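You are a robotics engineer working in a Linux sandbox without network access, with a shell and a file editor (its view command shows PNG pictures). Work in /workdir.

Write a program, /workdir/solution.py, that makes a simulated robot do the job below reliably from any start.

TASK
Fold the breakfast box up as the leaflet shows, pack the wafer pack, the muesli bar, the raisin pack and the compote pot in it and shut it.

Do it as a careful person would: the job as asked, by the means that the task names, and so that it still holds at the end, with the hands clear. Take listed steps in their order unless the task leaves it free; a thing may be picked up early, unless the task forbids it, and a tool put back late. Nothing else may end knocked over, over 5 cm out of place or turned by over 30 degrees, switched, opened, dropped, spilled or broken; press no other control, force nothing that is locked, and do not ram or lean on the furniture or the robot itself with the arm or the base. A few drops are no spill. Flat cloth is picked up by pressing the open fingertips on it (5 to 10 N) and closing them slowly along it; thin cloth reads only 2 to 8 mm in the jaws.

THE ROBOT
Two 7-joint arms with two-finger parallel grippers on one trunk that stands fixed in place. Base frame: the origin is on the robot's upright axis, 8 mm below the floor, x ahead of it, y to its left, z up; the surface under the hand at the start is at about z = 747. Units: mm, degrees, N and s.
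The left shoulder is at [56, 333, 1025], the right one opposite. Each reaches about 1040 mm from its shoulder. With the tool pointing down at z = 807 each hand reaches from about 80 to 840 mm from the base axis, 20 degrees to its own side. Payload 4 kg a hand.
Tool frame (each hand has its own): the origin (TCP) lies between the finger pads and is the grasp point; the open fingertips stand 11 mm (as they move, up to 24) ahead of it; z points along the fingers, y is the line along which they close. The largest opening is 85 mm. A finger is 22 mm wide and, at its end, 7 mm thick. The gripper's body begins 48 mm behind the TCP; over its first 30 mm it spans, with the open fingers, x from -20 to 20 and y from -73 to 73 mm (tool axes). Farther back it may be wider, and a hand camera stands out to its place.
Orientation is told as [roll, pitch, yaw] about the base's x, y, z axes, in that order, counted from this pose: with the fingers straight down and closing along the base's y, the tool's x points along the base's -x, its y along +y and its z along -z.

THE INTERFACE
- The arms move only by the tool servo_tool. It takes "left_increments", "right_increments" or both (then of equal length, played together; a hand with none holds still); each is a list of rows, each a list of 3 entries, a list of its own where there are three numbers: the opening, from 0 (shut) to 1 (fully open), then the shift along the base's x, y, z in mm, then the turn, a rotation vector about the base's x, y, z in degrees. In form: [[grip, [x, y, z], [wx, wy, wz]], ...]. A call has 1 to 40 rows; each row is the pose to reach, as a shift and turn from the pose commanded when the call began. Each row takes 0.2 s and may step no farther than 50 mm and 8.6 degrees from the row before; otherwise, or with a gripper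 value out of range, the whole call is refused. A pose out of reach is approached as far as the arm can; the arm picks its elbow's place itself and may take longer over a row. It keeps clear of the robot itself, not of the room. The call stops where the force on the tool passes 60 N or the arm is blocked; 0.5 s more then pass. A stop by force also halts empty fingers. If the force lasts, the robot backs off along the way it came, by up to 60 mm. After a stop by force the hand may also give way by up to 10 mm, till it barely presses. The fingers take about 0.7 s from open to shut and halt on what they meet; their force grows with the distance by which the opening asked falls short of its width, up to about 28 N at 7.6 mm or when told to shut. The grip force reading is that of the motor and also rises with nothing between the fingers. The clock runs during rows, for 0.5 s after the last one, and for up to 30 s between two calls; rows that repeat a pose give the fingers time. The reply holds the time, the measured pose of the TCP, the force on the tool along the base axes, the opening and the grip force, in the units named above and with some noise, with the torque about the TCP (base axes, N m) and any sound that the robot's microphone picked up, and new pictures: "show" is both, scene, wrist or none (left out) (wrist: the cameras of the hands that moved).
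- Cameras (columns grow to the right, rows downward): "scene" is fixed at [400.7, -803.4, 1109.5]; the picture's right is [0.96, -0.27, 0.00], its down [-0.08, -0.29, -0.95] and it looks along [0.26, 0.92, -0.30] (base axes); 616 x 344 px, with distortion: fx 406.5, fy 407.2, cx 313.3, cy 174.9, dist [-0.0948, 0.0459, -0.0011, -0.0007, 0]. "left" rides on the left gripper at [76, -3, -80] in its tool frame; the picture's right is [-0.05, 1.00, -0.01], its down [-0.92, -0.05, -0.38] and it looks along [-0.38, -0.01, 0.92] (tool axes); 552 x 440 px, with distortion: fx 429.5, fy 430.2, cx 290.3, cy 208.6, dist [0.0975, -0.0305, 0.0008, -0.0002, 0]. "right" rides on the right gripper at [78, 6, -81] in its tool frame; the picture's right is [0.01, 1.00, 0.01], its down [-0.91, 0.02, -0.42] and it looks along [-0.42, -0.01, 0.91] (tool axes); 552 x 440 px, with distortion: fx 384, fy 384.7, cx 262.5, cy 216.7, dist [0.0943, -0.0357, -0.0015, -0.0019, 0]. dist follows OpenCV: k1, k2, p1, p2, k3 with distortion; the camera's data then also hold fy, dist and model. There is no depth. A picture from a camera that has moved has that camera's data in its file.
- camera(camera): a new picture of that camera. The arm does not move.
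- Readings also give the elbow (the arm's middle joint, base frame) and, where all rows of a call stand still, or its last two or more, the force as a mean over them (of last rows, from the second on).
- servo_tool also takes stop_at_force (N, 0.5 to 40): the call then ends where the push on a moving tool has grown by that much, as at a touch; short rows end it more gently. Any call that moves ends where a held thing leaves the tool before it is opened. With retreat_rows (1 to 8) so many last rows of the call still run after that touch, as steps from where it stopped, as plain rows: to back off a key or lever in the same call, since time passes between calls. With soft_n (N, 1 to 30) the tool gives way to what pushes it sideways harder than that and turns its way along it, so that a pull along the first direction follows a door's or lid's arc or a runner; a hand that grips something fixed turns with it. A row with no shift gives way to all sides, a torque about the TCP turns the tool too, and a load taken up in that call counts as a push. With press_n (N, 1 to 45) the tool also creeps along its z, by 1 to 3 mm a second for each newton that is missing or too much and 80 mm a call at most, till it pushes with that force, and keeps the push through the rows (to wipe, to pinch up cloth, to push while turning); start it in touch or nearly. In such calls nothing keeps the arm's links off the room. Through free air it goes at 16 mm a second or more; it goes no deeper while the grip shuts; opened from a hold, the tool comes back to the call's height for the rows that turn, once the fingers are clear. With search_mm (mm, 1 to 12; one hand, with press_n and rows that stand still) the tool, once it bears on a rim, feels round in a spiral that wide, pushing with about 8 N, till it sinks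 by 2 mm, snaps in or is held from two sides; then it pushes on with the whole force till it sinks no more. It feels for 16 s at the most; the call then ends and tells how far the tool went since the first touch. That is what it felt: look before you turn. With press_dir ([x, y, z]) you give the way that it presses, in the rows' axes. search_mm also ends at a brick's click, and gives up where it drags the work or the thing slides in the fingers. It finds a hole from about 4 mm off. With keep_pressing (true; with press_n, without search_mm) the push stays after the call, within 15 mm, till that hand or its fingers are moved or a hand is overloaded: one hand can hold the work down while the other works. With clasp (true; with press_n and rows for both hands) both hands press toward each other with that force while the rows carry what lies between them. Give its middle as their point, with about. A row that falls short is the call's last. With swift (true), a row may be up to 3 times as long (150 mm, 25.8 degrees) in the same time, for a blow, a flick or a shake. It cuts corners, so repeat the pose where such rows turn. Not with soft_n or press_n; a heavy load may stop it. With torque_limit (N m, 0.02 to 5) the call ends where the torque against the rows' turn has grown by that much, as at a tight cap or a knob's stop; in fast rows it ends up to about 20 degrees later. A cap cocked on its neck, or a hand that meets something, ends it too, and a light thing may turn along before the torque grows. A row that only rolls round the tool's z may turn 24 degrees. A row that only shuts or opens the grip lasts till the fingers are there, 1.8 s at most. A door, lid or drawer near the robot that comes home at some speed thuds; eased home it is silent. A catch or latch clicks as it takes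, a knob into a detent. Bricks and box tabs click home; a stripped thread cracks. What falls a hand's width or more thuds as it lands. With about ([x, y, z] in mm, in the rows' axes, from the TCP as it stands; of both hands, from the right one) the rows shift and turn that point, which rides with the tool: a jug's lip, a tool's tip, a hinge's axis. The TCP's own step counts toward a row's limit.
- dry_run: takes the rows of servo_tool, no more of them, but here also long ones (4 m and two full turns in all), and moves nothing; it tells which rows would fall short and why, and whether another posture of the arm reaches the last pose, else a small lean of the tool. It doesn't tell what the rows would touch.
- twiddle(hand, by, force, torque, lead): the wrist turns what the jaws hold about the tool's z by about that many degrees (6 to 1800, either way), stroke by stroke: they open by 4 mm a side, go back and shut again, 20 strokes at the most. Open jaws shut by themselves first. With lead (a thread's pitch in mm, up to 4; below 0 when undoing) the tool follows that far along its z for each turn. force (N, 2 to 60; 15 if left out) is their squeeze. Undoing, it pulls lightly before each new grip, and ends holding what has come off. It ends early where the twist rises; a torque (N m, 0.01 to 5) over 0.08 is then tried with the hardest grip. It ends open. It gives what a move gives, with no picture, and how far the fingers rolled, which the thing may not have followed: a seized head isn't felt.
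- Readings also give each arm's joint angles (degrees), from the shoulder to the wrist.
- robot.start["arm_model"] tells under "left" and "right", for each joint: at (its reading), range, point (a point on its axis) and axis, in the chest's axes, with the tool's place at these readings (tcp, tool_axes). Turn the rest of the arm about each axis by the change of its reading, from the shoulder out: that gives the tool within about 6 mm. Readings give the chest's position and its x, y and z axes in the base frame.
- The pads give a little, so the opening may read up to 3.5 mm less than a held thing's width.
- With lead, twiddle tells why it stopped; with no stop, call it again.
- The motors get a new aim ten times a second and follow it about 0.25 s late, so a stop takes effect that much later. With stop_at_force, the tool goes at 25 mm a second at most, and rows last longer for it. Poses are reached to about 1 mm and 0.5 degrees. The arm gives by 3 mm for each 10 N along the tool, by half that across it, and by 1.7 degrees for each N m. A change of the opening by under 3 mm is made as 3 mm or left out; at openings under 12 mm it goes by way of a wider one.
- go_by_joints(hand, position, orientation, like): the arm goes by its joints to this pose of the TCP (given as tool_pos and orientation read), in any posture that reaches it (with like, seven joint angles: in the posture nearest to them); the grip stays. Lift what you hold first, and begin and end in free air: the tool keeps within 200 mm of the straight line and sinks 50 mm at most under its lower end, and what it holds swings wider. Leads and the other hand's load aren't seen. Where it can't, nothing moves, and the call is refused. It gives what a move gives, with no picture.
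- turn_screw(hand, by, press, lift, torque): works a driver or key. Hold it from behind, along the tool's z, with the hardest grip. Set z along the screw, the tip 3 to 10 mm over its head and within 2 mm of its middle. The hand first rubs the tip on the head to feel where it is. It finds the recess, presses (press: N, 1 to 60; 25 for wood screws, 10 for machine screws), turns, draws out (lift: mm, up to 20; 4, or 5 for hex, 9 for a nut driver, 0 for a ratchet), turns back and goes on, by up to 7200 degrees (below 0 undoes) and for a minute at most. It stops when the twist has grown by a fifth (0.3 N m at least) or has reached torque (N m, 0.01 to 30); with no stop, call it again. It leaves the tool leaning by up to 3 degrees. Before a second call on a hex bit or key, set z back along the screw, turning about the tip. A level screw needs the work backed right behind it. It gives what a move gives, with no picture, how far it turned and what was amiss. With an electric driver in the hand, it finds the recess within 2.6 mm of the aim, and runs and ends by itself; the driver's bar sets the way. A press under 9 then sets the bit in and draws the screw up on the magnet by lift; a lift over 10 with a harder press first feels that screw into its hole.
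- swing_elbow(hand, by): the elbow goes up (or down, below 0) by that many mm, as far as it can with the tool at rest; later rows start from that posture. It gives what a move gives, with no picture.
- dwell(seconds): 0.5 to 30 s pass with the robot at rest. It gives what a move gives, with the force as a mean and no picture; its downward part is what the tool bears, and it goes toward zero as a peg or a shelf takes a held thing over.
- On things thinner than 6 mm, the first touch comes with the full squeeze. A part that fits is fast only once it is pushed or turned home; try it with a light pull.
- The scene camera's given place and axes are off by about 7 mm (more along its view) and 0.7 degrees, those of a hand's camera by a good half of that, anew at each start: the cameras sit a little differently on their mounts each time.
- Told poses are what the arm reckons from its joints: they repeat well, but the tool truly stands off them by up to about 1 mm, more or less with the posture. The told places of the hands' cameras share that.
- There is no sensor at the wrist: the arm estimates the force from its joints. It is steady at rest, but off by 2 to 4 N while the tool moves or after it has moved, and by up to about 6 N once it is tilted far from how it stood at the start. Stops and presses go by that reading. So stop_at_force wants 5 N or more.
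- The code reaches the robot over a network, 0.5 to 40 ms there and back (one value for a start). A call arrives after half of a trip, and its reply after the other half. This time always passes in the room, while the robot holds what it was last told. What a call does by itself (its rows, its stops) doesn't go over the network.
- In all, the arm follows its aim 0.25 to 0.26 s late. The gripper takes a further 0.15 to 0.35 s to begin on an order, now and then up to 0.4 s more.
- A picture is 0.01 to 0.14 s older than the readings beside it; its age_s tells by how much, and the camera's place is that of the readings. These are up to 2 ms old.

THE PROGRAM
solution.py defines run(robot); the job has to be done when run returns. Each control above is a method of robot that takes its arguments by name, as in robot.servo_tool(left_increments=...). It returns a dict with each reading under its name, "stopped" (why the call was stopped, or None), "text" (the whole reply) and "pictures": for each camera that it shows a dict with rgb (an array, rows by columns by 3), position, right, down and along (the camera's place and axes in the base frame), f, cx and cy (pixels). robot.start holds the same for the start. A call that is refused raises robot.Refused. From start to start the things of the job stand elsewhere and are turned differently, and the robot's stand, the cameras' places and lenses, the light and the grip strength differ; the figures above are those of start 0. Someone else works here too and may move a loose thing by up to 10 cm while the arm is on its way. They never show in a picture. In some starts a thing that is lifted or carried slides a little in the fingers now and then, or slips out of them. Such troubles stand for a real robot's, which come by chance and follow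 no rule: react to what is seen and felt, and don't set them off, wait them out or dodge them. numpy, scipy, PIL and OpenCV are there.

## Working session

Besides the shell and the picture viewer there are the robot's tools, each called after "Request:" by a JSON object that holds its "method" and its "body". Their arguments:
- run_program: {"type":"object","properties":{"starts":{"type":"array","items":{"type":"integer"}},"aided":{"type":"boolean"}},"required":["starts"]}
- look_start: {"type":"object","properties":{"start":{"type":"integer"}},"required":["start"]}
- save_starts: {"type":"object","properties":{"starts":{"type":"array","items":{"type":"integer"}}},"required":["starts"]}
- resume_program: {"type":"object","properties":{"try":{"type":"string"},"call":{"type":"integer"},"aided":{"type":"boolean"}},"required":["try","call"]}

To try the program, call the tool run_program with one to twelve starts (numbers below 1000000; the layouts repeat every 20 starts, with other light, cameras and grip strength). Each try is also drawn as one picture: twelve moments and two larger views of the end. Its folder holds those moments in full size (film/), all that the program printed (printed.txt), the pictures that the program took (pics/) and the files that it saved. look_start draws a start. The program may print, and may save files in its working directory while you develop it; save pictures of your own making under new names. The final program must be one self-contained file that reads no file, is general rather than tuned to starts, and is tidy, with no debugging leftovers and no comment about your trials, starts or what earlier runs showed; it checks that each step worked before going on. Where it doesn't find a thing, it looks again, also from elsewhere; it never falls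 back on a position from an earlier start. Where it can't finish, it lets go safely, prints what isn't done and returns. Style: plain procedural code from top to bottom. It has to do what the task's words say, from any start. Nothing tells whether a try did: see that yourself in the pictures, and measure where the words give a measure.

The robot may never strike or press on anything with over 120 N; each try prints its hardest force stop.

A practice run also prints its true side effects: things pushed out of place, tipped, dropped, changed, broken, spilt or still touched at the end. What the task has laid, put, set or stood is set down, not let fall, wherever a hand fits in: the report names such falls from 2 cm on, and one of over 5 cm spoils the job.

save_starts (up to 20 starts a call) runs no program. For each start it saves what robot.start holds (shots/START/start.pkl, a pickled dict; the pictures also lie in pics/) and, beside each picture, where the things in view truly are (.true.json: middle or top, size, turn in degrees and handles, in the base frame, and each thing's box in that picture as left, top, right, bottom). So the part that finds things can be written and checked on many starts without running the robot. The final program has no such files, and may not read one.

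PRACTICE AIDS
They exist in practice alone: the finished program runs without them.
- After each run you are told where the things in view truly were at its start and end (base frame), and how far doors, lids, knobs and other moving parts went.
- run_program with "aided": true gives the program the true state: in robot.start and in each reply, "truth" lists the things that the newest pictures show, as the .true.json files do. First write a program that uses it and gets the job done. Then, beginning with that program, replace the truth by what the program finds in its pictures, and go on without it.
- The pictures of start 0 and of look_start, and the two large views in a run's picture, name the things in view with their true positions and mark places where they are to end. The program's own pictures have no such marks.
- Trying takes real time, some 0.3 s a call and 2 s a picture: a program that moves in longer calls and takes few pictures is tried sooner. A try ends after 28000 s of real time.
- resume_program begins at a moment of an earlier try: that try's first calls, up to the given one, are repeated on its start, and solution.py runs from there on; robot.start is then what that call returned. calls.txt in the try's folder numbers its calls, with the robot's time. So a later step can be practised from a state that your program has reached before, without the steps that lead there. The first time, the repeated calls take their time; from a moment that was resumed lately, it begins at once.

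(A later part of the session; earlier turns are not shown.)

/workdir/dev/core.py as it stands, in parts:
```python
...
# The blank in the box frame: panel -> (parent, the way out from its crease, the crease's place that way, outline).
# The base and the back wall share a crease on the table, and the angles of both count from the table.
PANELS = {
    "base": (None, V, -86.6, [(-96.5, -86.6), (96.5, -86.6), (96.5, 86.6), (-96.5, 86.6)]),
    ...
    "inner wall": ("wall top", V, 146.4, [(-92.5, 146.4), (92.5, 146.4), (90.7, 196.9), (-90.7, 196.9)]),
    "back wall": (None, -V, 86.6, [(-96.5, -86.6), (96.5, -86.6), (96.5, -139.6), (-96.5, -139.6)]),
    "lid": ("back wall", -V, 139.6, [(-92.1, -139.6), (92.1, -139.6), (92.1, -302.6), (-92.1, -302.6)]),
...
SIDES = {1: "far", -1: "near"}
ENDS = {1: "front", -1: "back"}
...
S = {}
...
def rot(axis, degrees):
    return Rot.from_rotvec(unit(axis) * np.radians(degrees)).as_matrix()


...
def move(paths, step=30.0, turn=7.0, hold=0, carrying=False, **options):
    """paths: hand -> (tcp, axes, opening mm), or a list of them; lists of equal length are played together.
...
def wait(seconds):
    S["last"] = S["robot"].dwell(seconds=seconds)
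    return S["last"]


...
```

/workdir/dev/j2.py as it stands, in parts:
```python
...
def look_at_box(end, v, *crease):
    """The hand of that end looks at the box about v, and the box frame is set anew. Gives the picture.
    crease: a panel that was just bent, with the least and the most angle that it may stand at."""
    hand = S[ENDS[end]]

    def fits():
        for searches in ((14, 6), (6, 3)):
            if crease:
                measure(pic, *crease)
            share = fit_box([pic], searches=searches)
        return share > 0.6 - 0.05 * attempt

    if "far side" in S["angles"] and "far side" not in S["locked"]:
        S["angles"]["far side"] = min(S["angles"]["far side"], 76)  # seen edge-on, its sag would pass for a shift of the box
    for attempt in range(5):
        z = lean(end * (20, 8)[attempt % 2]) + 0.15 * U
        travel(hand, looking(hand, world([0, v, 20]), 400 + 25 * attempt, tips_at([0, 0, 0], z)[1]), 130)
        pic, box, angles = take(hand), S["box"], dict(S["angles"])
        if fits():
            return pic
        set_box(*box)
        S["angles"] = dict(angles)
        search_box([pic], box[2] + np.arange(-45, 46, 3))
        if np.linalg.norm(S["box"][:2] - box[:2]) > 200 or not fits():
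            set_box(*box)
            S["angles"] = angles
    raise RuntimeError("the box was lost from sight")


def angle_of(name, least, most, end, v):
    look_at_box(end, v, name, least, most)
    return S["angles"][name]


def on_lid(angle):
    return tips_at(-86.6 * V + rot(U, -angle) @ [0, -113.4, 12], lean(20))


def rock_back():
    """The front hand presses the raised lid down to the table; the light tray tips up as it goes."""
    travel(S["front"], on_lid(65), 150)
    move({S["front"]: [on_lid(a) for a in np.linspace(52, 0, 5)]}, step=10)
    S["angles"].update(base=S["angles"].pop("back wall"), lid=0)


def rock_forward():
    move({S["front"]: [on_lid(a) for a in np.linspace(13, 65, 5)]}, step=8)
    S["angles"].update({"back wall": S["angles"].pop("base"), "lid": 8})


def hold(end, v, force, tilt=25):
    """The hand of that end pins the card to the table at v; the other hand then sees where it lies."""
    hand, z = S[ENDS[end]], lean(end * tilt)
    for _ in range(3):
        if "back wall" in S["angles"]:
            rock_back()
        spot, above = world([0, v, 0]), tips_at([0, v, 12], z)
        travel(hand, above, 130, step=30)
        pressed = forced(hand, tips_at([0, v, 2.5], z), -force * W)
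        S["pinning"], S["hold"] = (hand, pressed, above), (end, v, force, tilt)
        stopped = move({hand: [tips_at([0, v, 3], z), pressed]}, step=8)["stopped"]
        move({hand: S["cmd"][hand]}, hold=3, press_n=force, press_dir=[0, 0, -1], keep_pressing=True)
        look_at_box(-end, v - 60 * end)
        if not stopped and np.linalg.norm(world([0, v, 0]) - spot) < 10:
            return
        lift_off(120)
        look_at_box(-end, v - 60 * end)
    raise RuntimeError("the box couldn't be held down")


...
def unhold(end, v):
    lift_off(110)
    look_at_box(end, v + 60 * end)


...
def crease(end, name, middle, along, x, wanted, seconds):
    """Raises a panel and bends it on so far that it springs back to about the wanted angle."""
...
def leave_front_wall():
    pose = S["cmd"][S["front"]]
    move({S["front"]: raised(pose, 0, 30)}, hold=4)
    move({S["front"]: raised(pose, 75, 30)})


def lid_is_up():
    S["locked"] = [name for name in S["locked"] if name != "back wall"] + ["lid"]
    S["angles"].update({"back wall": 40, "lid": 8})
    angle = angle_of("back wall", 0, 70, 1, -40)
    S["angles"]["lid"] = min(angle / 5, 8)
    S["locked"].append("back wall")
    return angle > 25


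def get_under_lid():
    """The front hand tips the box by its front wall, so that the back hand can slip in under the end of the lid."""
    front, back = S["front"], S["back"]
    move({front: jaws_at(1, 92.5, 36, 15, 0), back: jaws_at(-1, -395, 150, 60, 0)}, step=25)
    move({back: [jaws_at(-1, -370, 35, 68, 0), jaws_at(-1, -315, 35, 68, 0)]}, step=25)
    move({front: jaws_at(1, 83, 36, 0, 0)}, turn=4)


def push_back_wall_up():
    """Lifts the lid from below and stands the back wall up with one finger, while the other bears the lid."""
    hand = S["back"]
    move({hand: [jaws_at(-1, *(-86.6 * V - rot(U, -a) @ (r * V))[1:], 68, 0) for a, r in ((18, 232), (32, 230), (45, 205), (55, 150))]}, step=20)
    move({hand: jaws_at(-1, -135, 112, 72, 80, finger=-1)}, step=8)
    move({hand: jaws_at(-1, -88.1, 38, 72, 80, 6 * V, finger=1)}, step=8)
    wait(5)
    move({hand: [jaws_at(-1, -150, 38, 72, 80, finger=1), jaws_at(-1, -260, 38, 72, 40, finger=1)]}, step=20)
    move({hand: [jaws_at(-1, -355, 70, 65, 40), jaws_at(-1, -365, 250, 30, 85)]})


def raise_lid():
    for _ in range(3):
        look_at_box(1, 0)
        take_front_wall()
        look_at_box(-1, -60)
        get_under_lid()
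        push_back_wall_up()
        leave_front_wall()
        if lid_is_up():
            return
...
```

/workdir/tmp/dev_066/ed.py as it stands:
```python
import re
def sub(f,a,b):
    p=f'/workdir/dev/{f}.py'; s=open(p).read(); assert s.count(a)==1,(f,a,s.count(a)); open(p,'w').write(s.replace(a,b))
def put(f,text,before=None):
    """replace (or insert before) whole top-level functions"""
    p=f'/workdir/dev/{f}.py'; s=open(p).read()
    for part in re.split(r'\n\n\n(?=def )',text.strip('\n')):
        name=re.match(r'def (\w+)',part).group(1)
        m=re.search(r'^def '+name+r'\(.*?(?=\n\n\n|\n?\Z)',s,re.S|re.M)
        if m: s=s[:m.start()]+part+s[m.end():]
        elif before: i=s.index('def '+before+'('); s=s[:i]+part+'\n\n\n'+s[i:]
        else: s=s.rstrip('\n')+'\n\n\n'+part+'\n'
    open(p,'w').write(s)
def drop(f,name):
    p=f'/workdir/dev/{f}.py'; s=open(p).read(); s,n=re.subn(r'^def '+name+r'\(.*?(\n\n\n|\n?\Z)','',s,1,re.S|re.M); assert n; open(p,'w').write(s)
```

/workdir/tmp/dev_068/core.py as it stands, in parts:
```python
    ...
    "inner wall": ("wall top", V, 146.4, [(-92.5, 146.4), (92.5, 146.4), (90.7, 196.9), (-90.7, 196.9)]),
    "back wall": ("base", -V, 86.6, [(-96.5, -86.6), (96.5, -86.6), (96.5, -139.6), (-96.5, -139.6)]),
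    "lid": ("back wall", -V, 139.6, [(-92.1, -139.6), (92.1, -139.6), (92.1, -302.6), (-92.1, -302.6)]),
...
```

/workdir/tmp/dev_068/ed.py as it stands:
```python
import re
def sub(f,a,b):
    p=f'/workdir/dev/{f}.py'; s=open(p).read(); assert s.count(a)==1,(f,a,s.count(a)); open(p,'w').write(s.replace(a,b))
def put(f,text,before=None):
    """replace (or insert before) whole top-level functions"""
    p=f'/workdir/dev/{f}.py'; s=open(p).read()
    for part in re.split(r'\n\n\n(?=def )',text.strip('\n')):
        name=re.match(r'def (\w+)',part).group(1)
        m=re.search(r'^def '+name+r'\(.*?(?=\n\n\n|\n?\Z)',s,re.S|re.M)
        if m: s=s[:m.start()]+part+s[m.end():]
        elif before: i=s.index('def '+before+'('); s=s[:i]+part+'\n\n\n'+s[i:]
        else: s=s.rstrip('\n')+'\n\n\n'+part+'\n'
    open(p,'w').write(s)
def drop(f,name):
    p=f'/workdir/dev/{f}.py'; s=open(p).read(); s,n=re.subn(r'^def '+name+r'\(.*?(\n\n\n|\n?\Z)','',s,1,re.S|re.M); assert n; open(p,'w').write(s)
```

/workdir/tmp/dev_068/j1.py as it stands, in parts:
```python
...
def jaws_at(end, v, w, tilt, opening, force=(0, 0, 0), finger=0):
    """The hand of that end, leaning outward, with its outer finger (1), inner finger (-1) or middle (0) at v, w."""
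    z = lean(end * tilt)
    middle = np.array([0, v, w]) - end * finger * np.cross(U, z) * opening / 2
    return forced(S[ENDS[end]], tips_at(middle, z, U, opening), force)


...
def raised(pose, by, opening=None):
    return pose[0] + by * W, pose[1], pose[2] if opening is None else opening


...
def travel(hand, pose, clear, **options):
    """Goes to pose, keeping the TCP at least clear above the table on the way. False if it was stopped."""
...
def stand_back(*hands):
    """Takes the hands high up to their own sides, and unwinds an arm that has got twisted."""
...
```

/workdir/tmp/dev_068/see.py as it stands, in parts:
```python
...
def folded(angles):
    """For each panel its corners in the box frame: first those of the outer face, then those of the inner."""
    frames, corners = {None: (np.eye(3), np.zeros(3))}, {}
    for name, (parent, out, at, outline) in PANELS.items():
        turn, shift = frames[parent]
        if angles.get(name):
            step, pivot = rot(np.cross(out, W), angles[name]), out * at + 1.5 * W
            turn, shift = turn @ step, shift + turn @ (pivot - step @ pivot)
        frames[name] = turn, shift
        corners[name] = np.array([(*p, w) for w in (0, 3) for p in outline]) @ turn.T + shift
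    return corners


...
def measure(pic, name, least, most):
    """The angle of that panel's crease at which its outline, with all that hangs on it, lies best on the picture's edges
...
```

```bash
cd /workdir && d=$(ls -d runs/070*); echo $d; grep -v "^m look_at" $d/log.txt | sed -E 's/<[a-z_]+:[0-9]+//; s/ t=[0-9]+//; s/\.[0-9]([],])/\1/g; s/, /,/g' | cut -c1-150
```

```text
runs/070_start200
m right_sides:5 c201 l[130,55,40] F[0,0,1] o0.0 g36
m right_sides:6 c202 l[-0,110,99] F[1,0,0] o0.0 g36
m right_sides:5 c203 l[-131,55,39] F[1,0,-1] o0.0 g36
m right_sides:6 c204 l[-1,109,99] F[0,0,0] o0.0 g36
m raise_edge:13 c205 l[0,219,7] F[0,0,0] o36.0 g0 Rs=86 Ls=85 Lfe=82 Rbe=83 Lbe=84 box[1,-1,-0] -0.4
m raise_edge:14 c208 l[1,209,0] F[2,13,4] o36.0 g0 Rfe=84 box[1,-1,-0] -0.4
m raise_edge:15 c211 l[-1,208,3] F[2,9,3] o35.6 g0 Fw=2 Top=2 box[0,-1,-0] -0.4
m raise_edge:20 c214 l[-1,168,74] F[1,6,2] o36.0 g0 Fw=37 Top=13 In=12 box[0,-1,-0] -0.4
m raise_front_wall:10 c217 l[-1,84,90] F[2,6,0] o36.0 g0 Ls=82 Rfe=96 Lfe=94 Fw=91 In=9 box[0,-1,-0] -0.4
m raise_front_wall:11 c220 l[-1,218,87] F[1,0,1] o36.0 g0 Rfe=84 Fw=44 Top=1 In=1 box[0,-1,-0] -0.4
b look_at_box:18 c226 q=0.82 [491,106,359] box[0,-0,-0] -0.5
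a raise_front_wall:12 c226 front wall 45 true 44.1
m roll_front_wall:14 c227 l[-1,181,95] F[2,1,1] o50.4 g0 box[0,-0,-0] -0.5
m roll_front_wall:15 c230 l[-1,125,32] F[1,0,2] o6.4 g2 Fw=40 box[0,-0,-0] -0.5
m roll_front_wall:16 c233 l[0,138,13] F[1,-1,6] o6.4 g2 Fw=8 Top=105 In=11 box[0,-0,-0] -0.5
m roll_front_wall:18 c237 l[-0,119,39] F[0,2,2] o85.2 g0 Fw=21 Top=50 In=1 box[0,-0,-0] -0.5
m roll_front_wall:19 c240 l[-1,70,87] F[0,4,2] o85.2 g0 Rs=83 Rfe=92 Lfe=94 Fw=88 Top=52 box[0,-0,-0] -0.5
m roll_front_wall:20 c243 l[-1,76,71] F[1,4,4] o46.0 g0 Lfe=98 Fw=91 box[0,-1,-0] -0.5
m roll_front_wall:21 c246 l[-2,66,39] F[1,2,4] o43.2 g0 Rs=91 Ls=91 Lfe=94 Top=98 In=14 box[0,-1,-0] -0.5
m roll_front_wall:23 c249 l[-1,69,28] F[1,2,7] o35.6 g2 In=34 box[0,-1,-0] -0.5
!h roll_front_wall:23 stopped in row 3 (left hand): the held thing left the tool; the commanded pose is now the measured one
m roll_front_wall:23 c253 l[-1,74,22] F[3,-1,4] o26.0 g2 Lfe=91 In=52 box[0,-1,-0] -0.5
m roll_front_wall:23 c256 l[0,73,8] F[-1,0,16] o28.1 g8 In=59 box[0,-1,-0] -0.5
m roll_front_wall:24 c259 l[0,82,8] F[0,0,14] o9.2 g23 Top=71 In=109 box[0,-1,-0] -0.5
m roll_front_wall:26 c262 l[0,82,7] F[-1,-8,15] o9.2 g22 Top=76 In=105 box[0,-0,-0] -0.5
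m roll_front_wall:29 c265 l[0,82,7] F[1,0,1] o30.4 g0 Top=80 In=99 box[0,-0,-0] -0.5
!! roll_front_wall:29 heard: click,click
m roll_front_wall:30 c268 l[-0,82,69] F[3,0,0] o0.0 g32 box[0,-0,-0] -0.5
m roll_front_wall:31 c271 l[-0,81,55] F[2,1,19] o0.0 g35 Top=87 In=92 box[0,-0,-0] -0.5
m roll_front_wall:32 c274 l[-0,82,109] F[2,0,0] o0.0 g33 box[0,-0,-0] -0.5
b look_at_box:18 c278 q=0.74 [491,106,359] box[0,-0,-0] -0.4
m lift_off:3 c279 r[-0,-65,21] F[-1,-1,0] o0.0 g35 box[-1,-2,-0] -0.4
m lift_off:8 c282 r[-0,-65,123] F[1,2,2] o0.0 g35 box[-1,-2,-0] -0.4
b look_at_box:18 c288 q=0.94 [489,102,359] box[0,1,-0] -0.2
== fold_front_wall c289
b look_at_box:18 c291 q=0.74 [488,104,359] box[1,-0,-0] -0.5
m take_front_wall:1 c292 l[0,83,35] F[1,1,2] o29.6 g0
m take_front_wall:2 c293 l[0,83,35] F[1,1,0] o9.6 g44
m true_up:5 c295 r[72,-149,275] F[1,1,2] o85.2 g0
b look_at_box:18 c296 q=0.95 [490,101,359] box[-0,2,-0] -0.4
m get_under_lid:3 c297 l[-0,93,34] F[1,2,0] o9.6 g45 r[-1,-394,149] F[-1,0,2] o0.0 g34 Bw=-2 box[0,4,21] -0.4 tilt14
m get_under_lid:4 c301 r[-0,-313,34] F[-2,-2,1] o0.0 g34 box[1,4,21] -0.4 tilt14
m get_under_lid:5 c304 l[0,84,35] F[1,1,1] o9.6 g45 Lid=6 box[1,0,0] 0.6
m push_back_wall_up:3 c307 r[-0,-172,122] F[-1,-2,2] o0.0 g35 Rs=89 Ls=89 Bw=28 Lid=42 box[1,0,-0] 0.6
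m push_back_wall_up:4 c310 r[-0,-147,73] F[-2,-3,3] o80.8 g0 Rbe=85 Bw=36 Lid=51 box[1,0,-0] 0.6
m push_back_wall_up:5 c313 r[-1,-73,77] F[-1,-5,3] o81.2 g2 Rbe=90 Lbe=90 Bw=90 Lid=32 box[1,1,-0] -0.4
m push_back_wall_up:7 c317 r[-0,-253,56] F[-1,1,1] o40.4 g0 Rbe=86 Bw=43 Lid=27 box[1,0,-0] 0.6
m push_back_wall_up:8 c320 r[-0,-364,250] F[1,-1,1] o85.2 g0 Lbe=86 box[1,0,-0] 0.6
m leave_front_wall:2 c323 l[0,83,35] F[0,0,0] o30.4 g0
m leave_front_wall:3 c324 l[0,83,111] F[1,1,-2] o30.4 g0
b look_at_box:18 c326 q=0.68 [488,102,360] box[3,-0,-0] 0.0
a lid_is_up:3 c326 back wall 55 true 42.4
== raise_lid c327
m rock_back:2 c328 l[-0,-123,107] F[1,2,1] o0.0 g33 box[3,-0,-0] 0.0
m rock_back:3 c331 l[0,-199,11] F[0,2,2] o0.0 g32 Rbe=84 Bw=32 Lid=12 box[3,-18,53] 0.0 tilt36
m hold:7 c334 l[0,-199,12] F[1,2,3] o0.0 g32 box[3,-18,52] 0.0 tilt35
m hold:10 c337 l[0,-199,2] F[1,2,41] o0.0 g32 box[3,-28,71] 0.0 tilt44
m hold:11 c340 l[0,-199,2] F[1,1,42] o0.0 g32 box[3,-28,71] 0.0 tilt44
b look_at_box:18 c346 q=0.81 [490,96,359] box[1,-22,71] 0.1 tilt44
m raise_edge:13 c347 r[0,-369,8] F[0,0,2] o36.0 g0 box[1,-22,71] 0.1 tilt44
m raise_edge:14 c350 r[0,-357,-0] F[-2,-11,5] o35.6 g0 box[1,-22,71] 0.1 tilt44
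m raise_edge:15 c353 r[-1,-356,3] F[1,-7,0] o35.6 g0 Fl=11 box[1,-22,70] 0.1 tilt44
m raise_edge:20 c356 r[-18,-339,27] F[1,-3,0] o0.0 g35 Fl=52 box[1,-22,70] 0.1 tilt44
!h crease:16 stopped in row 4 (right hand): the held thing left the tool; the commanded pose is now the measured one
m crease:16 c360 r[-33,-305,37] F[-1,-2,4] o0.0 g35 Fl=100 box[1,-22,71] 0.1 tilt44
!h crease:19 stopped in row 4 (right hand): the held thing left the tool; the commanded pose is now the measured one
m crease:19 c365 r[-33,-352,83] F[0,2,1] o0.0 g36 Fl=51 box[1,-22,71] 0.1 tilt44
b look_at_box:18 c371 q=0.87 [489,96,360] box[2,-22,71] 0.0 tilt44
a crease:21 c371 flap 50 true 51.2
m raise_edge:13 c372 r[162,-234,7] F[-1,1,1] o36.0 g0 box[2,-22,71] 0.0 tilt44
m raise_edge:14 c375 r[151,-234,0] F[14,1,6] o36.0 g0 box[2,-22,71] 0.0 tilt44
m raise_edge:15 c378 r[150,-236,3] F[10,2,1] o36.0 g0 Lw=9 box[2,-22,70] 0.0 tilt44
m raise_edge:20 c381 r[133,-253,27] F[5,-1,2] o0.0 g35 Lw=51 box[2,-22,70] 0.0 tilt44
!h crease:16 stopped in row 11 (right hand): the held thing left the tool; the commanded pose is now the measured one
m crease:16 c385 r[67,-269,10] F[2,3,4] o0.0 g36 Lw=168 box[2,-22,70] 0.0 tilt44
m crease:19 c389 r[123,-269,96] F[-1,0,2] o0.0 g36 Lw=98 box[2,-22,70] 0.0 tilt44
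b look_at_box:18 c395 q=0.83 [489,95,359] box[2,-21,70] 0.2 tilt44
a crease:21 c395 far wing 97 true 97.8
m raise_edge:13 c396 r[-161,-234,8] F[-2,0,1] o36.0 g0 box[2,-21,70] 0.2 tilt44
m raise_edge:14 c399 r[-148,-233,-1] F[-9,-1,0] o36.0 g0 box[2,-21,70] 0.2 tilt44
m raise_edge:15 c402 r[-147,-235,3] F[-9,3,-1] o35.6 g0 Rw=12 box[2,-21,70] 0.2 tilt44
m raise_edge:20 c405 r[-131,-251,28] F[-7,0,2] o0.0 g35 Rw=50 box[2,-21,70] 0.2 tilt44
!h crease:16 stopped in row 3 (right hand): the held thing left the tool; the commanded pose is now the measured one
m crease:16 c409 r[-65,-269,13] F[-2,0,5] o0.0 g36 Rw=163 box[2,-21,70] 0.2 tilt44
m crease:19 c413 r[-122,-269,98] F[0,1,0] o0.0 g36 Rw=94 box[2,-21,70] 0.2 tilt44
m true_up:5 c419 r[72,-371,275] F[0,0,0] o85.2 g0
b look_at_box:18 c420 q=0.92 [489,96,359] box[3,-22,70] 0.1 tilt44
a crease:21 c420 near wing 92 true 94.5
m lift_off:3 c421 l[-0,-192,18] F[0,2,-1] o0.0 g33
m rock_forward:1 c422 l[-0,-122,106] F[1,2,-1] o0.0 g32 Lbe=84 Lid=15 box[2,-10,43] 1.1 tilt31
b look_at_box:18 c426 q=0.00 [487,79,362] box[4,6,43] -1.0 tilt31
b look_at_box:23 c426 q=0.72 [488,69,361] box[3,16,43] -0.1 tilt31
b look_at_box:18 c428 q=0.52 [487,76,361] box[3,9,43] -0.3 tilt31
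b look_at_box:23 c428 q=0.70 [488,82,361] box[2,3,43] -0.1 tilt31
b look_at_box:18 c430 q=0.64 [488,69,361] box[2,16,43] 0.0 tilt31
a lid_is_up:3 c430 back wall 3 true 30.6
b look_at_box:18 c432 q=0.65 [488,66,361] box[2,20,43] -0.0 tilt31
m take_front_wall:1 c433 l[0,83,35] F[1,0,2] o30.4 g0
m take_front_wall:2 c434 l[0,83,34] F[1,1,1] o9.6 g45
b look_at_box:18 c436 q=0.70 [484,62,360] box[1,2,-0] 0.3
m get_under_lid:3 c437 l[0,93,34] F[0,3,0] o9.6 g45 r[-0,-395,150] F[-2,0,2] o0.0 g36 Lid=21 box[-2,4,22] 0.3 tilt15
m get_under_lid:4 c441 r[-0,-315,34] F[-2,0,2] o0.0 g36 box[-1,4,22] 0.3 tilt14
m get_under_lid:5 c444 l[0,83,34] F[0,0,0] o9.6 g44 box[-2,0,-0] 0.3
m push_back_wall_up:3 c447 r[-0,-172,122] F[-1,0,2] o0.0 g36 Bw=41 Lid=24 box[-2,-0,-0] 0.3
m push_back_wall_up:4 c450 r[-0,-147,73] F[-3,0,0] o80.8 g0 Rbe=87 Lbe=87 Bw=52 Lid=29 box[-2,-0,-0] 0.3
m push_back_wall_up:5 c453 r[-1,-74,76] F[-3,-4,3] o80.8 g1 Rbe=90 Lbe=90 Bw=89 box[-2,1,-0] 0.3
m push_back_wall_up:7 c457 r[-0,-254,56] F[0,1,0] o40.4 g0 Lbe=86 Bw=44 box[-2,-0,-0] 0.3
m push_back_wall_up:8 c460 r[-1,-364,249] F[-1,1,0] o84.8 g0 Rbe=86 Lid=27 box[-2,-0,-0] 0.3
m leave_front_wall:2 c463 l[0,83,35] F[0,0,-1] o30.4 g0
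m leave_front_wall:3 c464 l[0,83,111] F[1,0,-1] o30.4 g0
b look_at_box:18 c466 q=0.88 [480,61,361] box[1,1,-0] 0.0
a lid_is_up:3 c466 back wall 59 true 43.5
== fold_wings_and_flap c467
```

```bash
cd /workdir/dev && python3 - <<'E' &&
from ed import *
sub('core','"back wall": (None, -V, 86.6,','"back wall": ("base", -V, 86.6,')
sub('core','''# The base and the back wall share a crease on the table, and the angles of both count from the table.
''','''# The base's own angle is that by which the whole box is rocked back.
''')
sub('see','''    frames, corners = {None: (np.eye(3), np.zeros(3))}, {}
''','''    frames, corners = {None: (np.eye(3), np.zeros(3))}, {}
    angles = {**angles, "back wall": max(angles.get("back wall", 0), angles.get("base", 0))}
''')
sub('j2','''    hand = S[ENDS[end]]

    def fits():
        for searches in ((14, 6), (6, 3)):
            if crease:
                measure(pic, *crease)
''','''    hand = S[ENDS[end]]

    def fits():
        for searches in ((14, 6), (6, 3)):
            if crease:
                measure(pic, *crease)
            elif "base" in S["angles"]:
                measure(pic, "base", 0, 65)
''')
sub('j2','''        if "back wall" in S["angles"]:
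            rock_back()
''','''        if v < -140:
            rock_back()
''')
sub('j2','''        rock_forward()
''','''        move({hand: [on_lid(a) for a in np.linspace(13, 65, 5)]}, step=10)
        S["angles"].update({"back wall": 32, "lid": 14})
''')
for f in ('rock_back','rock_forward','take_front_wall','get_under_lid','push_back_wall_up','lid_is_up','raise_lid','fold_wings_and_flap'): drop('j2',f)
put('j2','''def rock_back():
    """The front hand presses the raised lid down to the table; the light tray tips up as it goes."""
    travel(S["front"], on_lid(78), 150)
    move({S["front"]: [on_lid(a) for a in np.linspace(65, 0, 6)]}, step=10)
    S["angles"].update({"base": 44, "back wall": 0, "lid": 0})
''','hold')
put('j2','''def on_front_wall(tilt, opening, w=36):
    """The jaws astride the front wall, with the box rocked back by tilt or, below 0, tipped forward."""
    pivot = -87 * np.sign(tilt) * V
    return jaws_at(1, *(pivot + rot(U, tilt) @ ([0, 83, w] - pivot))[1:], -tilt, opening)


def take_front_wall():
    tilt = S["angles"].get("base", 0)
    travel(S["front"], on_front_wall(tilt, 36, 80), 130)
    move({S["front"]: [on_front_wall(tilt, 36), on_front_wall(tilt, 0)]}, step=15, hold=4)
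''','leave_front_wall')
sub('j2','''    move({S["front"]: raised(pose, 75, 30)})
''','''    move({S["front"]: raised(pose, 75, 30)})


def tilt_box(start, goal):
    move({S["front"]: [on_front_wall(tilt, 0) for tilt in np.linspace(start, goal, 5)[1:]]}, step=12)


def push_back_wall_up():
    """Gets under the lid while the front hand tips the box; then stands the back wall up with one finger, while the other bears the lid."""
    hand = S["back"]
    tilt_box(0, -15)
    move({hand: [jaws_at(-1, -395, 150, 60, 0), jaws_at(-1, -370, 35, 68, 0), jaws_at(-1, -315, 35, 68, 0)]}, step=25)
    tilt_box(-15, 0)
    move({hand: [jaws_at(-1, *(-86.6 * V - rot(U, -a) @ (r * V))[1:], 68, 0) for a, r in ((18, 232), (32, 230), (45, 205), (55, 150))]}, step=20)
    move({hand: [jaws_at(-1, -135, 112, 72, 80, finger=-1), jaws_at(-1, -88.1, 38, 72, 80, 6 * V, finger=1)]}, step=8)
    wait(5)
    move({hand: [jaws_at(-1, -150, 38, 72, 80, finger=1), jaws_at(-1, -260, 38, 72, 40, finger=1)]}, step=20)
    move({hand: [jaws_at(-1, -330, 70, 65, 40), jaws_at(-1, -360, 270, 30, 85)]})


def lid_is_up():
    S["locked"] = [name for name in S["locked"] if name not in ("back wall", "lid")]
    S["angles"].update({"back wall": 40, "lid": 20})
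    angle = angle_of("back wall", 0, 70, 1, -40)
    S["locked"] += ["back wall", "lid"]
    return angle + S["angles"]["lid"] > 35


def raise_lid():
    for _ in range(3):
        take_front_wall()
        look_at_box(-1, -60)
        push_back_wall_up()
        leave_front_wall()
        if lid_is_up():
            return
    raise RuntimeError("the lid wouldn't stay up")


def fold_wings_and_flap():
    """Rocks the box back onto its lid, so that the table backs these folds, and afterward stands it on its base again."""
    hold(1, -200, 42, 20)
    crease(-1, "flap", 0 * U, U, -V, 50, 0.5)
    for side in SIDES.values():
        crease(-1, side + " wing", -236 * V, V, U, 96, 4)
    S["locked"] += ["flap", "far wing", "near wing"]
    stand_back(S["back"])
    unhold(1, -100)
    take_front_wall()
    tilt_box(S["angles"].pop("base"), 0)
    leave_front_wall()
    if not lid_is_up():
        raise_lid()
''')
E
grep -c "packing and shutting" j2.py; cd .. && ./M -r 068_start200 fold_sides_and_ears -w tilt_box,take_front,lift_off,lid_is_up,tuck_lid
```

```text
1
try 068_start200 call 200
```

Request:
{"method": "resume_program", "body": {"try": "068_start200", "call": 200, "aided": true}}

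```text
start 200: the program ran to its end; ended at 935 s after 365 calls; force stops 0; side effects: none; picture: runs/071_start200/film.png
truly, at the start (base frame, mm): breakfast box middle [575.0, 158.0, 749.0], turned 160.0 degrees; wafer pack middle [576.0, 552.0, 759.0], turned 95.0 degrees; breakfast box inside top [575.0, 156.0, 750.0], turned 160.0 degrees; muesli bar middle [598.0, -304.0, 756.0], turned -143.0 degrees; raisin pack middle [443.0, 451.0, 757.0], turned -25.0 degrees; compote pot middle [802.0, -235.0, 760.0], turned 172.0 degrees; breakfast box lid middle [499.0, -50.0, 749.0], turned to 0.0 degrees (shut 90.0, open 0.0); breakfast box right lid wing middle [392.0, -15.0, 749.0], turned to 0.0 degrees (shut 90.0, open 0.0); breakfast box lid flap middle [464.0, -147.0, 749.0], turned to 0.0 degrees (shut 90.0, open 0.0); breakfast box back wall middle [536.0, 51.0, 749.0], turned to -0.0 degrees (shut 90.0, open 0.0); breakfast box right back ear middle [421.0, 94.0, 749.0], turned to 0.0 degrees (shut 90.0, open 0.0); breakfast box left lid wing middle [604.0, -92.0, 749.0], turned to 0.0 degrees (shut 90.0, open 0.0); breakfast box left back ear middle [652.0, 10.0, 749.0], turned to 0.0 degrees (shut 90.0, open 0.0); breakfast box right front ear middle [498.0, 306.0, 749.0], turned to -0.0 degrees (shut 90.0, open 0.0); breakfast box right side middle [459.0, 200.0, 749.0], turned to 0.0 degrees (shut 90.0, open 0.0); breakfast box front wall middle [614.0, 264.0, 749.0], turned to -0.0 degrees (shut 90.0, open 0.0)
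truly, at the end (base frame, mm): breakfast box middle [481.0, 103.0, 749.0], turned -178.0 degrees; short divider middle [614.0, -560.0, 771.0], turned 4.0 degrees; long divider middle [617.0, -599.0, 771.0], turned 4.0 degrees; short divider middle [619.0, -637.0, 771.0], turned 4.0 degrees; divider holder middle [619.0, -637.0, 755.0], turned -86.0 degrees; long divider middle [622.0, -676.0, 771.0], turned 4.0 degrees; breakfast box wall top middle [479.0, 186.0, 802.0], turned to 87.1 degrees (shut 90.0, open 0.0); breakfast box front wall middle [479.0, 189.0, 776.0], turned to 89.5 degrees (shut 90.0, open 0.0); short divider middle [625.0, -714.0, 771.0], turned 4.0 degrees; breakfast box inner wall middle [479.0, 182.0, 776.0], turned to 92.1 degrees (shut 90.0, open 0.0); breakfast box lid flap middle [479.0, 178.0, 778.0], turned to 86.9 degrees (shut 90.0, open 0.0); breakfast box left front ear middle [546.0, 188.0, 776.0], turned to 89.6 degrees (shut 90.0, open 0.0)
truly, parts that move: breakfast box lid turns from 90 (shut) to 0 (open) degrees: 0 at the start, -1.1 to 92.9 on the way, 92.9 at the end; breakfast box right lid wing turns from 90 (shut) to 0 (open) degrees: 0 at the start, 0 to 163.8 on the way, 94.7 at the end; breakfast box lid flap turns from 90 (shut) to 0 (open) degrees: 0 at the start, 0 to 115.1 on the way, 86.9 at the end; breakfast box back wall turns from 90 (shut) to 0 (open) degrees: -0 at the start, -2.3 to 90.5 on the way, 87.7 at the end; breakfast box right back ear turns from 90 (shut) to 0 (open) degrees: 0 at the start, 0 to 90 on the way, 89.5 at the end; breakfast box left lid wing turns from 90 (shut) to 0 (open) degrees: 0 at the start, 0 to 169.6 on the way, 97.8 at the end; breakfast box left back ear turns from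 90 (shut) to 0 (open) degrees: 0 at the start, 0 to 90 on the way, 89.5 at the end; breakfast box right front ear turns from 90 (shut) to 0 (open) degrees: -0 at the start, -0 to 96.8 on the way, 89.6 at the end
```

```bash
cd /workdir && cat > T <<'E'
#!/bin/bash
# T run from to : compact log between two patterns
sed -n "/$2/,/$3/p" /workdir/runs/$1/log.txt | grep -vE "^m (look_at|raise_edge|crease|squeeze)|^!h" | sed -E 's/<[a-z_]+:[0-9]+//; s/ t=[0-9]+//; s/\.[0-9]([],])/\1/g; s/, /,/g' | cut -c1-150
E
chmod +x T; grep "roll_front_wall:2[346]" runs/071_start200/log.txt | cut -c30-130;  ./T 071_start200 "== fold_front" "== fold_wings"; ./T 071_start200 "== pack_food" "== shut" | grep -v "^m [^t]"; ./R
```

```text
nt_wall:3 c221 t=428 l[-1.5, 69.1, 27.6] F[1, -1, 6] o37.6 g1
nt_wall:3 c222 t=430 l[-1.0, 74.2, 20.9] F[0, -1, 5] o26.4 g2
nt_wall:3 c223 t=431 l[-0.4, 73.5, 7.8] F[0, 0, 16] o28.1 g8
nt_wall:3 c224 t=433 l[-0.1, 82.9, 7.4] F[-1, 1, 15] o9.2 g39
nt_wall:3 c225 t=435 l[-0.1, 82.9, 7.1] F[-1, -7, 19] o9.2 g40
== fold_front_wall c240
m take_front_wall:2 c241 l[-0,82,79] F[1,0,2] o36.4 g0 box[1,2,-0] -0.2
m take_front_wall:3 c244 l[-0,82,35] F[1,0,1] o9.6 g45 box[0,-1,-0] -0.2
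b look_at_box:20 c248 q=0.95 [489,99,359] box[0,1,-0] -0.1
m tilt_box:1 c249 l[-0,92,35] F[1,0,0] o9.6 g44 Bw=-2 box[1,2,21] -0.1 tilt15
m push_back_wall_up:4 c252 r[0,-314,36] F[-1,0,1] o0.0 g34
m tilt_box:1 c253 l[-0,82,35] F[2,1,0] o9.6 g45 Lid=7 box[1,-1,0] -0.1
m push_back_wall_up:6 c256 r[-0,-172,125] F[-2,-2,1] o0.0 g35
m push_back_wall_up:7 c257 r[-1,-72,79] F[-2,-3,1] o80.4 g1
m push_back_wall_up:9 c259 r[-0,-252,58] F[-3,-1,1] o40.0 g0
m push_back_wall_up:10 c260 r[0,-360,270] F[-1,0,0] o85.2 g0
m leave_front_wall:2 c261 l[-0,83,36] F[1,2,1] o30.4 g0
m leave_front_wall:3 c262 l[0,82,110] F[1,1,0] o30.4 g0
b look_at_box:20 c266 q=0.74 [489,99,359] box[1,-0,-0] -0.4
a lid_is_up:3 c266 back wall 49 true -2.3
== raise_lid c267
m rock_back:2 c268 l[-0,-98,113] F[-1,1,2] o0.0 g33
m rock_back:3 c269 l[-0,-199,11] F[0,2,1] o0.0 g33
m hold:7 c270 l[-0,-199,11] F[1,2,1] o0.0 g33
m hold:10 c271 l[-0,-200,2] F[2,-1,41] o0.0 g33
m hold:11 c272 l[-0,-200,2] F[1,0,42] o0.0 g33
m true_up:5 c274 r[72,-350,275] F[-1,0,1] o85.2 g0
b look_at_box:20 c275 q=0.80 [489,93,359] Bw=32 Lid=13 box[0,-23,72] 0.4 tilt45
b look_at_box:20 c286 q=0.87 [487,93,359] Fl=51 box[2,-23,72] 0.2 tilt45
a crease:21 c286 flap 50 true 51.2
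b look_at_box:20 c296 q=0.78 [488,91,359] Lw=98 box[1,-21,72] 0.4 tilt45
a crease:21 c296 far wing 97 true 98.0
m true_up:5 c298 r[-161,-234,9] F[0,3,1] o36.0 g0
b look_at_box:20 c307 q=0.94 [488,93,359] Lbe=84 Rw=95 box[1,-23,72] 0.4 tilt45
a crease:21 c307 near wing 92 true 94.8
m stand_back:3 c308 r[-23,-579,288] F[0,2,0] o85.2 g0
m lift_off:3 c309 l[-0,-193,18] F[0,1,1] o0.0 g33 Lid=16 box[0,-11,43] 0.4 tilt31
m lift_off:6 c312 l[-0,-123,106] F[0,0,1] o0.0 g33 Bw=29 Lid=19 box[0,1,-0] 0.4
b look_at_box:20 c316 q=0.94 [487,97,360] box[1,-2,-0] -0.3
m take_front_wall:2 c317 l[-0,80,84] F[2,0,1] o36.4 g0 box[1,-2,-0] -0.3
m take_front_wall:3 c320 l[-0,81,40] F[1,-1,2] o10.0 g45 In=93 box[1,-1,-0] -0.3
m tilt_box:1 c323 l[-0,81,40] F[-2,1,13] o9.6 g45 Top=87 box[1,-1,-0] -0.3
m leave_front_wall:2 c326 l[-0,81,41] F[2,1,2] o30.4 g0
m leave_front_wall:3 c327 l[-0,83,110] F[2,1,1] o30.4 g0
m true_up:5 c331 l[46,48,288] F[0,0,1] o85.2 g0
b look_at_box:20 c332 q=0.82 [487,97,360] box[1,-1,-0] -0.3
a lid_is_up:3 c332 back wall 26 true 29.3
== fold_wings_and_flap c333
== pack_food c512
b look_at_box:20 c516 q=0.73 [479,96,361] box[3,-0,-0] -0.6
a lid_is_up:3 c516 back wall 28 true 29.8
m tuck_lid_in:12 c517 l[-0,95,34] F[1,1,2] o0.0 g36 box[3,-0,-0] -0.6
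m tuck_lid_in:13 c520 r[0,-247,75] F[-3,0,1] o79.2 g0 box[3,-0,-0] -0.6
m tuck_lid_in:14 c523 r[0,-112,75] F[-2,-2,1] o79.2 g0 Rbe=88 Lbe=88 Bw=64 Lid=38 box[3,-0,-0] -0.6
m tuck_lid_in:15 c526 r[-0,-73,76] F[-2,-1,-1] o79.6 g1 Rbe=89 Lbe=89 Bw=87 Lid=35 box[3,3,-0] -0.6
m tuck_lid_in:16 c529 r[-1,-54,64] F[-1,-2,1] o79.2 g1 Bw=90 Lid=59 box[2,3,-0] -0.6
m tuck_lid_in:17 c532 l[-0,94,122] F[3,2,1] o0.0 g36 Fl=56 box[2,3,-0] -0.6
m tuck_lid_in:18 c535 l[-1,70,77] F[3,5,2] o0.0 g36 r[-0,-53,59] F[0,-5,4] o80.0 g3 Bw=86 Lid=73 Fl=110 box[2,3,-0] 0.4
m tuck_lid_in:19 c539 l[-1,74,62] F[2,4,0] o0.0 g36 r[-0,-49,56] F[-2,-5,8] o80.8 g5 Bw=88 Lid=77 Fl=115 box[2,3,-0] 0.4
m tuck_lid_in:20 c543 l[-1,61,109] F[2,1,2] o0.0 g36 Bw=90 Lid=79 Fl=96 box[2,4,-0] 0.4
m tuck_lid_in:21 c546 l[-1,69,57] F[2,-1,3] o0.0 g36 r[-0,-45,47] F[-2,0,-1] o79.2 g0 Bw=88 Lid=93 Fl=87
m tuck_lid_in:23 c551 l[-0,76,124] F[2,1,1] o0.0 g36 r[-0,-90,109] F[-1,2,0] o79.2 g0
b look_at_box:20 c560 q=0.84 [479,102,361] box[1,0,-0] 0.1
s left out 0.000
s right out 0.000
== shut_lid c565
071_start200 shut_lid c565 t=935 w(-57,4) m(63,0) r(6,-48) c(5,17) picks4 finds0 minq0.70 A 45,49,50,97,92,26,28 shutq
    !! set_down:7<pack:11 stopped in row 7 (right hand): the force 
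```

```bash
cd /workdir && ls && cat M && wc -l dev/*.py && ls tries 2>/dev/null | tail -5; ls -d */ 
```

```text
B
F
G
L
M
R
T
dev
pics
runs
shots
solution.py
start0
tmp
#!/usr/bin/env python3
# M [-r run stage] [-t run call] [-u stage] [-w fn,fn] [-x] [-e x1] [--final]
import glob,base64,pickle,argparse,zlib
a=argparse.ArgumentParser(); a.add_argument('-r',nargs=2); a.add_argument('-t',nargs=2); a.add_argument('-u'); a.add_argument('-e'); a.add_argument('-w',default=''); a.add_argument('-x',action='store_true'); a.add_argument('--final',action='store_true'); a=a.parse_args()
src='\n\n\n'.join(open(f'/workdir/dev/{f}.py').read().strip('\n') for f in ['core','see','j1','j2']+([] if a.final else ['shim'])+([a.e] if a.e else []))+'\n'
res=None
if a.r:
    d=glob.glob(f'/workdir/runs/{a.r[0]}')[0]; st=pickle.loads(zlib.decompress(open(f'{d}/state_{a.r[1]}.pkl','rb').read()))
    if a.t:
        with open(f'/workdir/runs/{a.t[0]}/takes.pkl','rb') as f:
            while True:
                try: t=pickle.load(f)
                except EOFError: break
                if t['call']>int(a.t[1]): break
        st.update(t['S']); st['calls']=int(a.t[1]); st['stale']=True
    res=(a.r[1],base64.b64encode(zlib.compress(pickle.dumps(st))).decode()); print('try',d.split('/')[-1],'call',st['calls'])
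if not a.final: src+=f'RESUME={res!r}\nUNTIL={a.u!r}\nWATCH={[w for w in a.w.split(",") if w]!r}\nEXTRA={a.x}\n'
compile(src,'solution.py','exec'); open('/workdir/solution.py','w').write(src)
   217 dev/core.py
    39 dev/e1.py
    57 dev/e2.py
    31 dev/e3.py
    39 dev/e4.py
    37 dev/e5.py
    15 dev/ed.py
    29 dev/ev2.py
    35 dev/ev_spots.py
    26 dev/fitk.py
    28 dev/harness.py
   424 dev/j1.py
   540 dev/j2.py
    31 dev/lab.py
    41 dev/lab2.py
    22 dev/off.py
    32 dev/s1.py
   409 dev/see.py
    14 dev/sh.py
   102 dev/shim.py
    17 dev/t_meas.py
     5 dev/x1.py
    74 dev/xp.py
    15 dev/xs.py
  2279 total
dev/
pics/
runs/
shots/
start0/
tmp/
```

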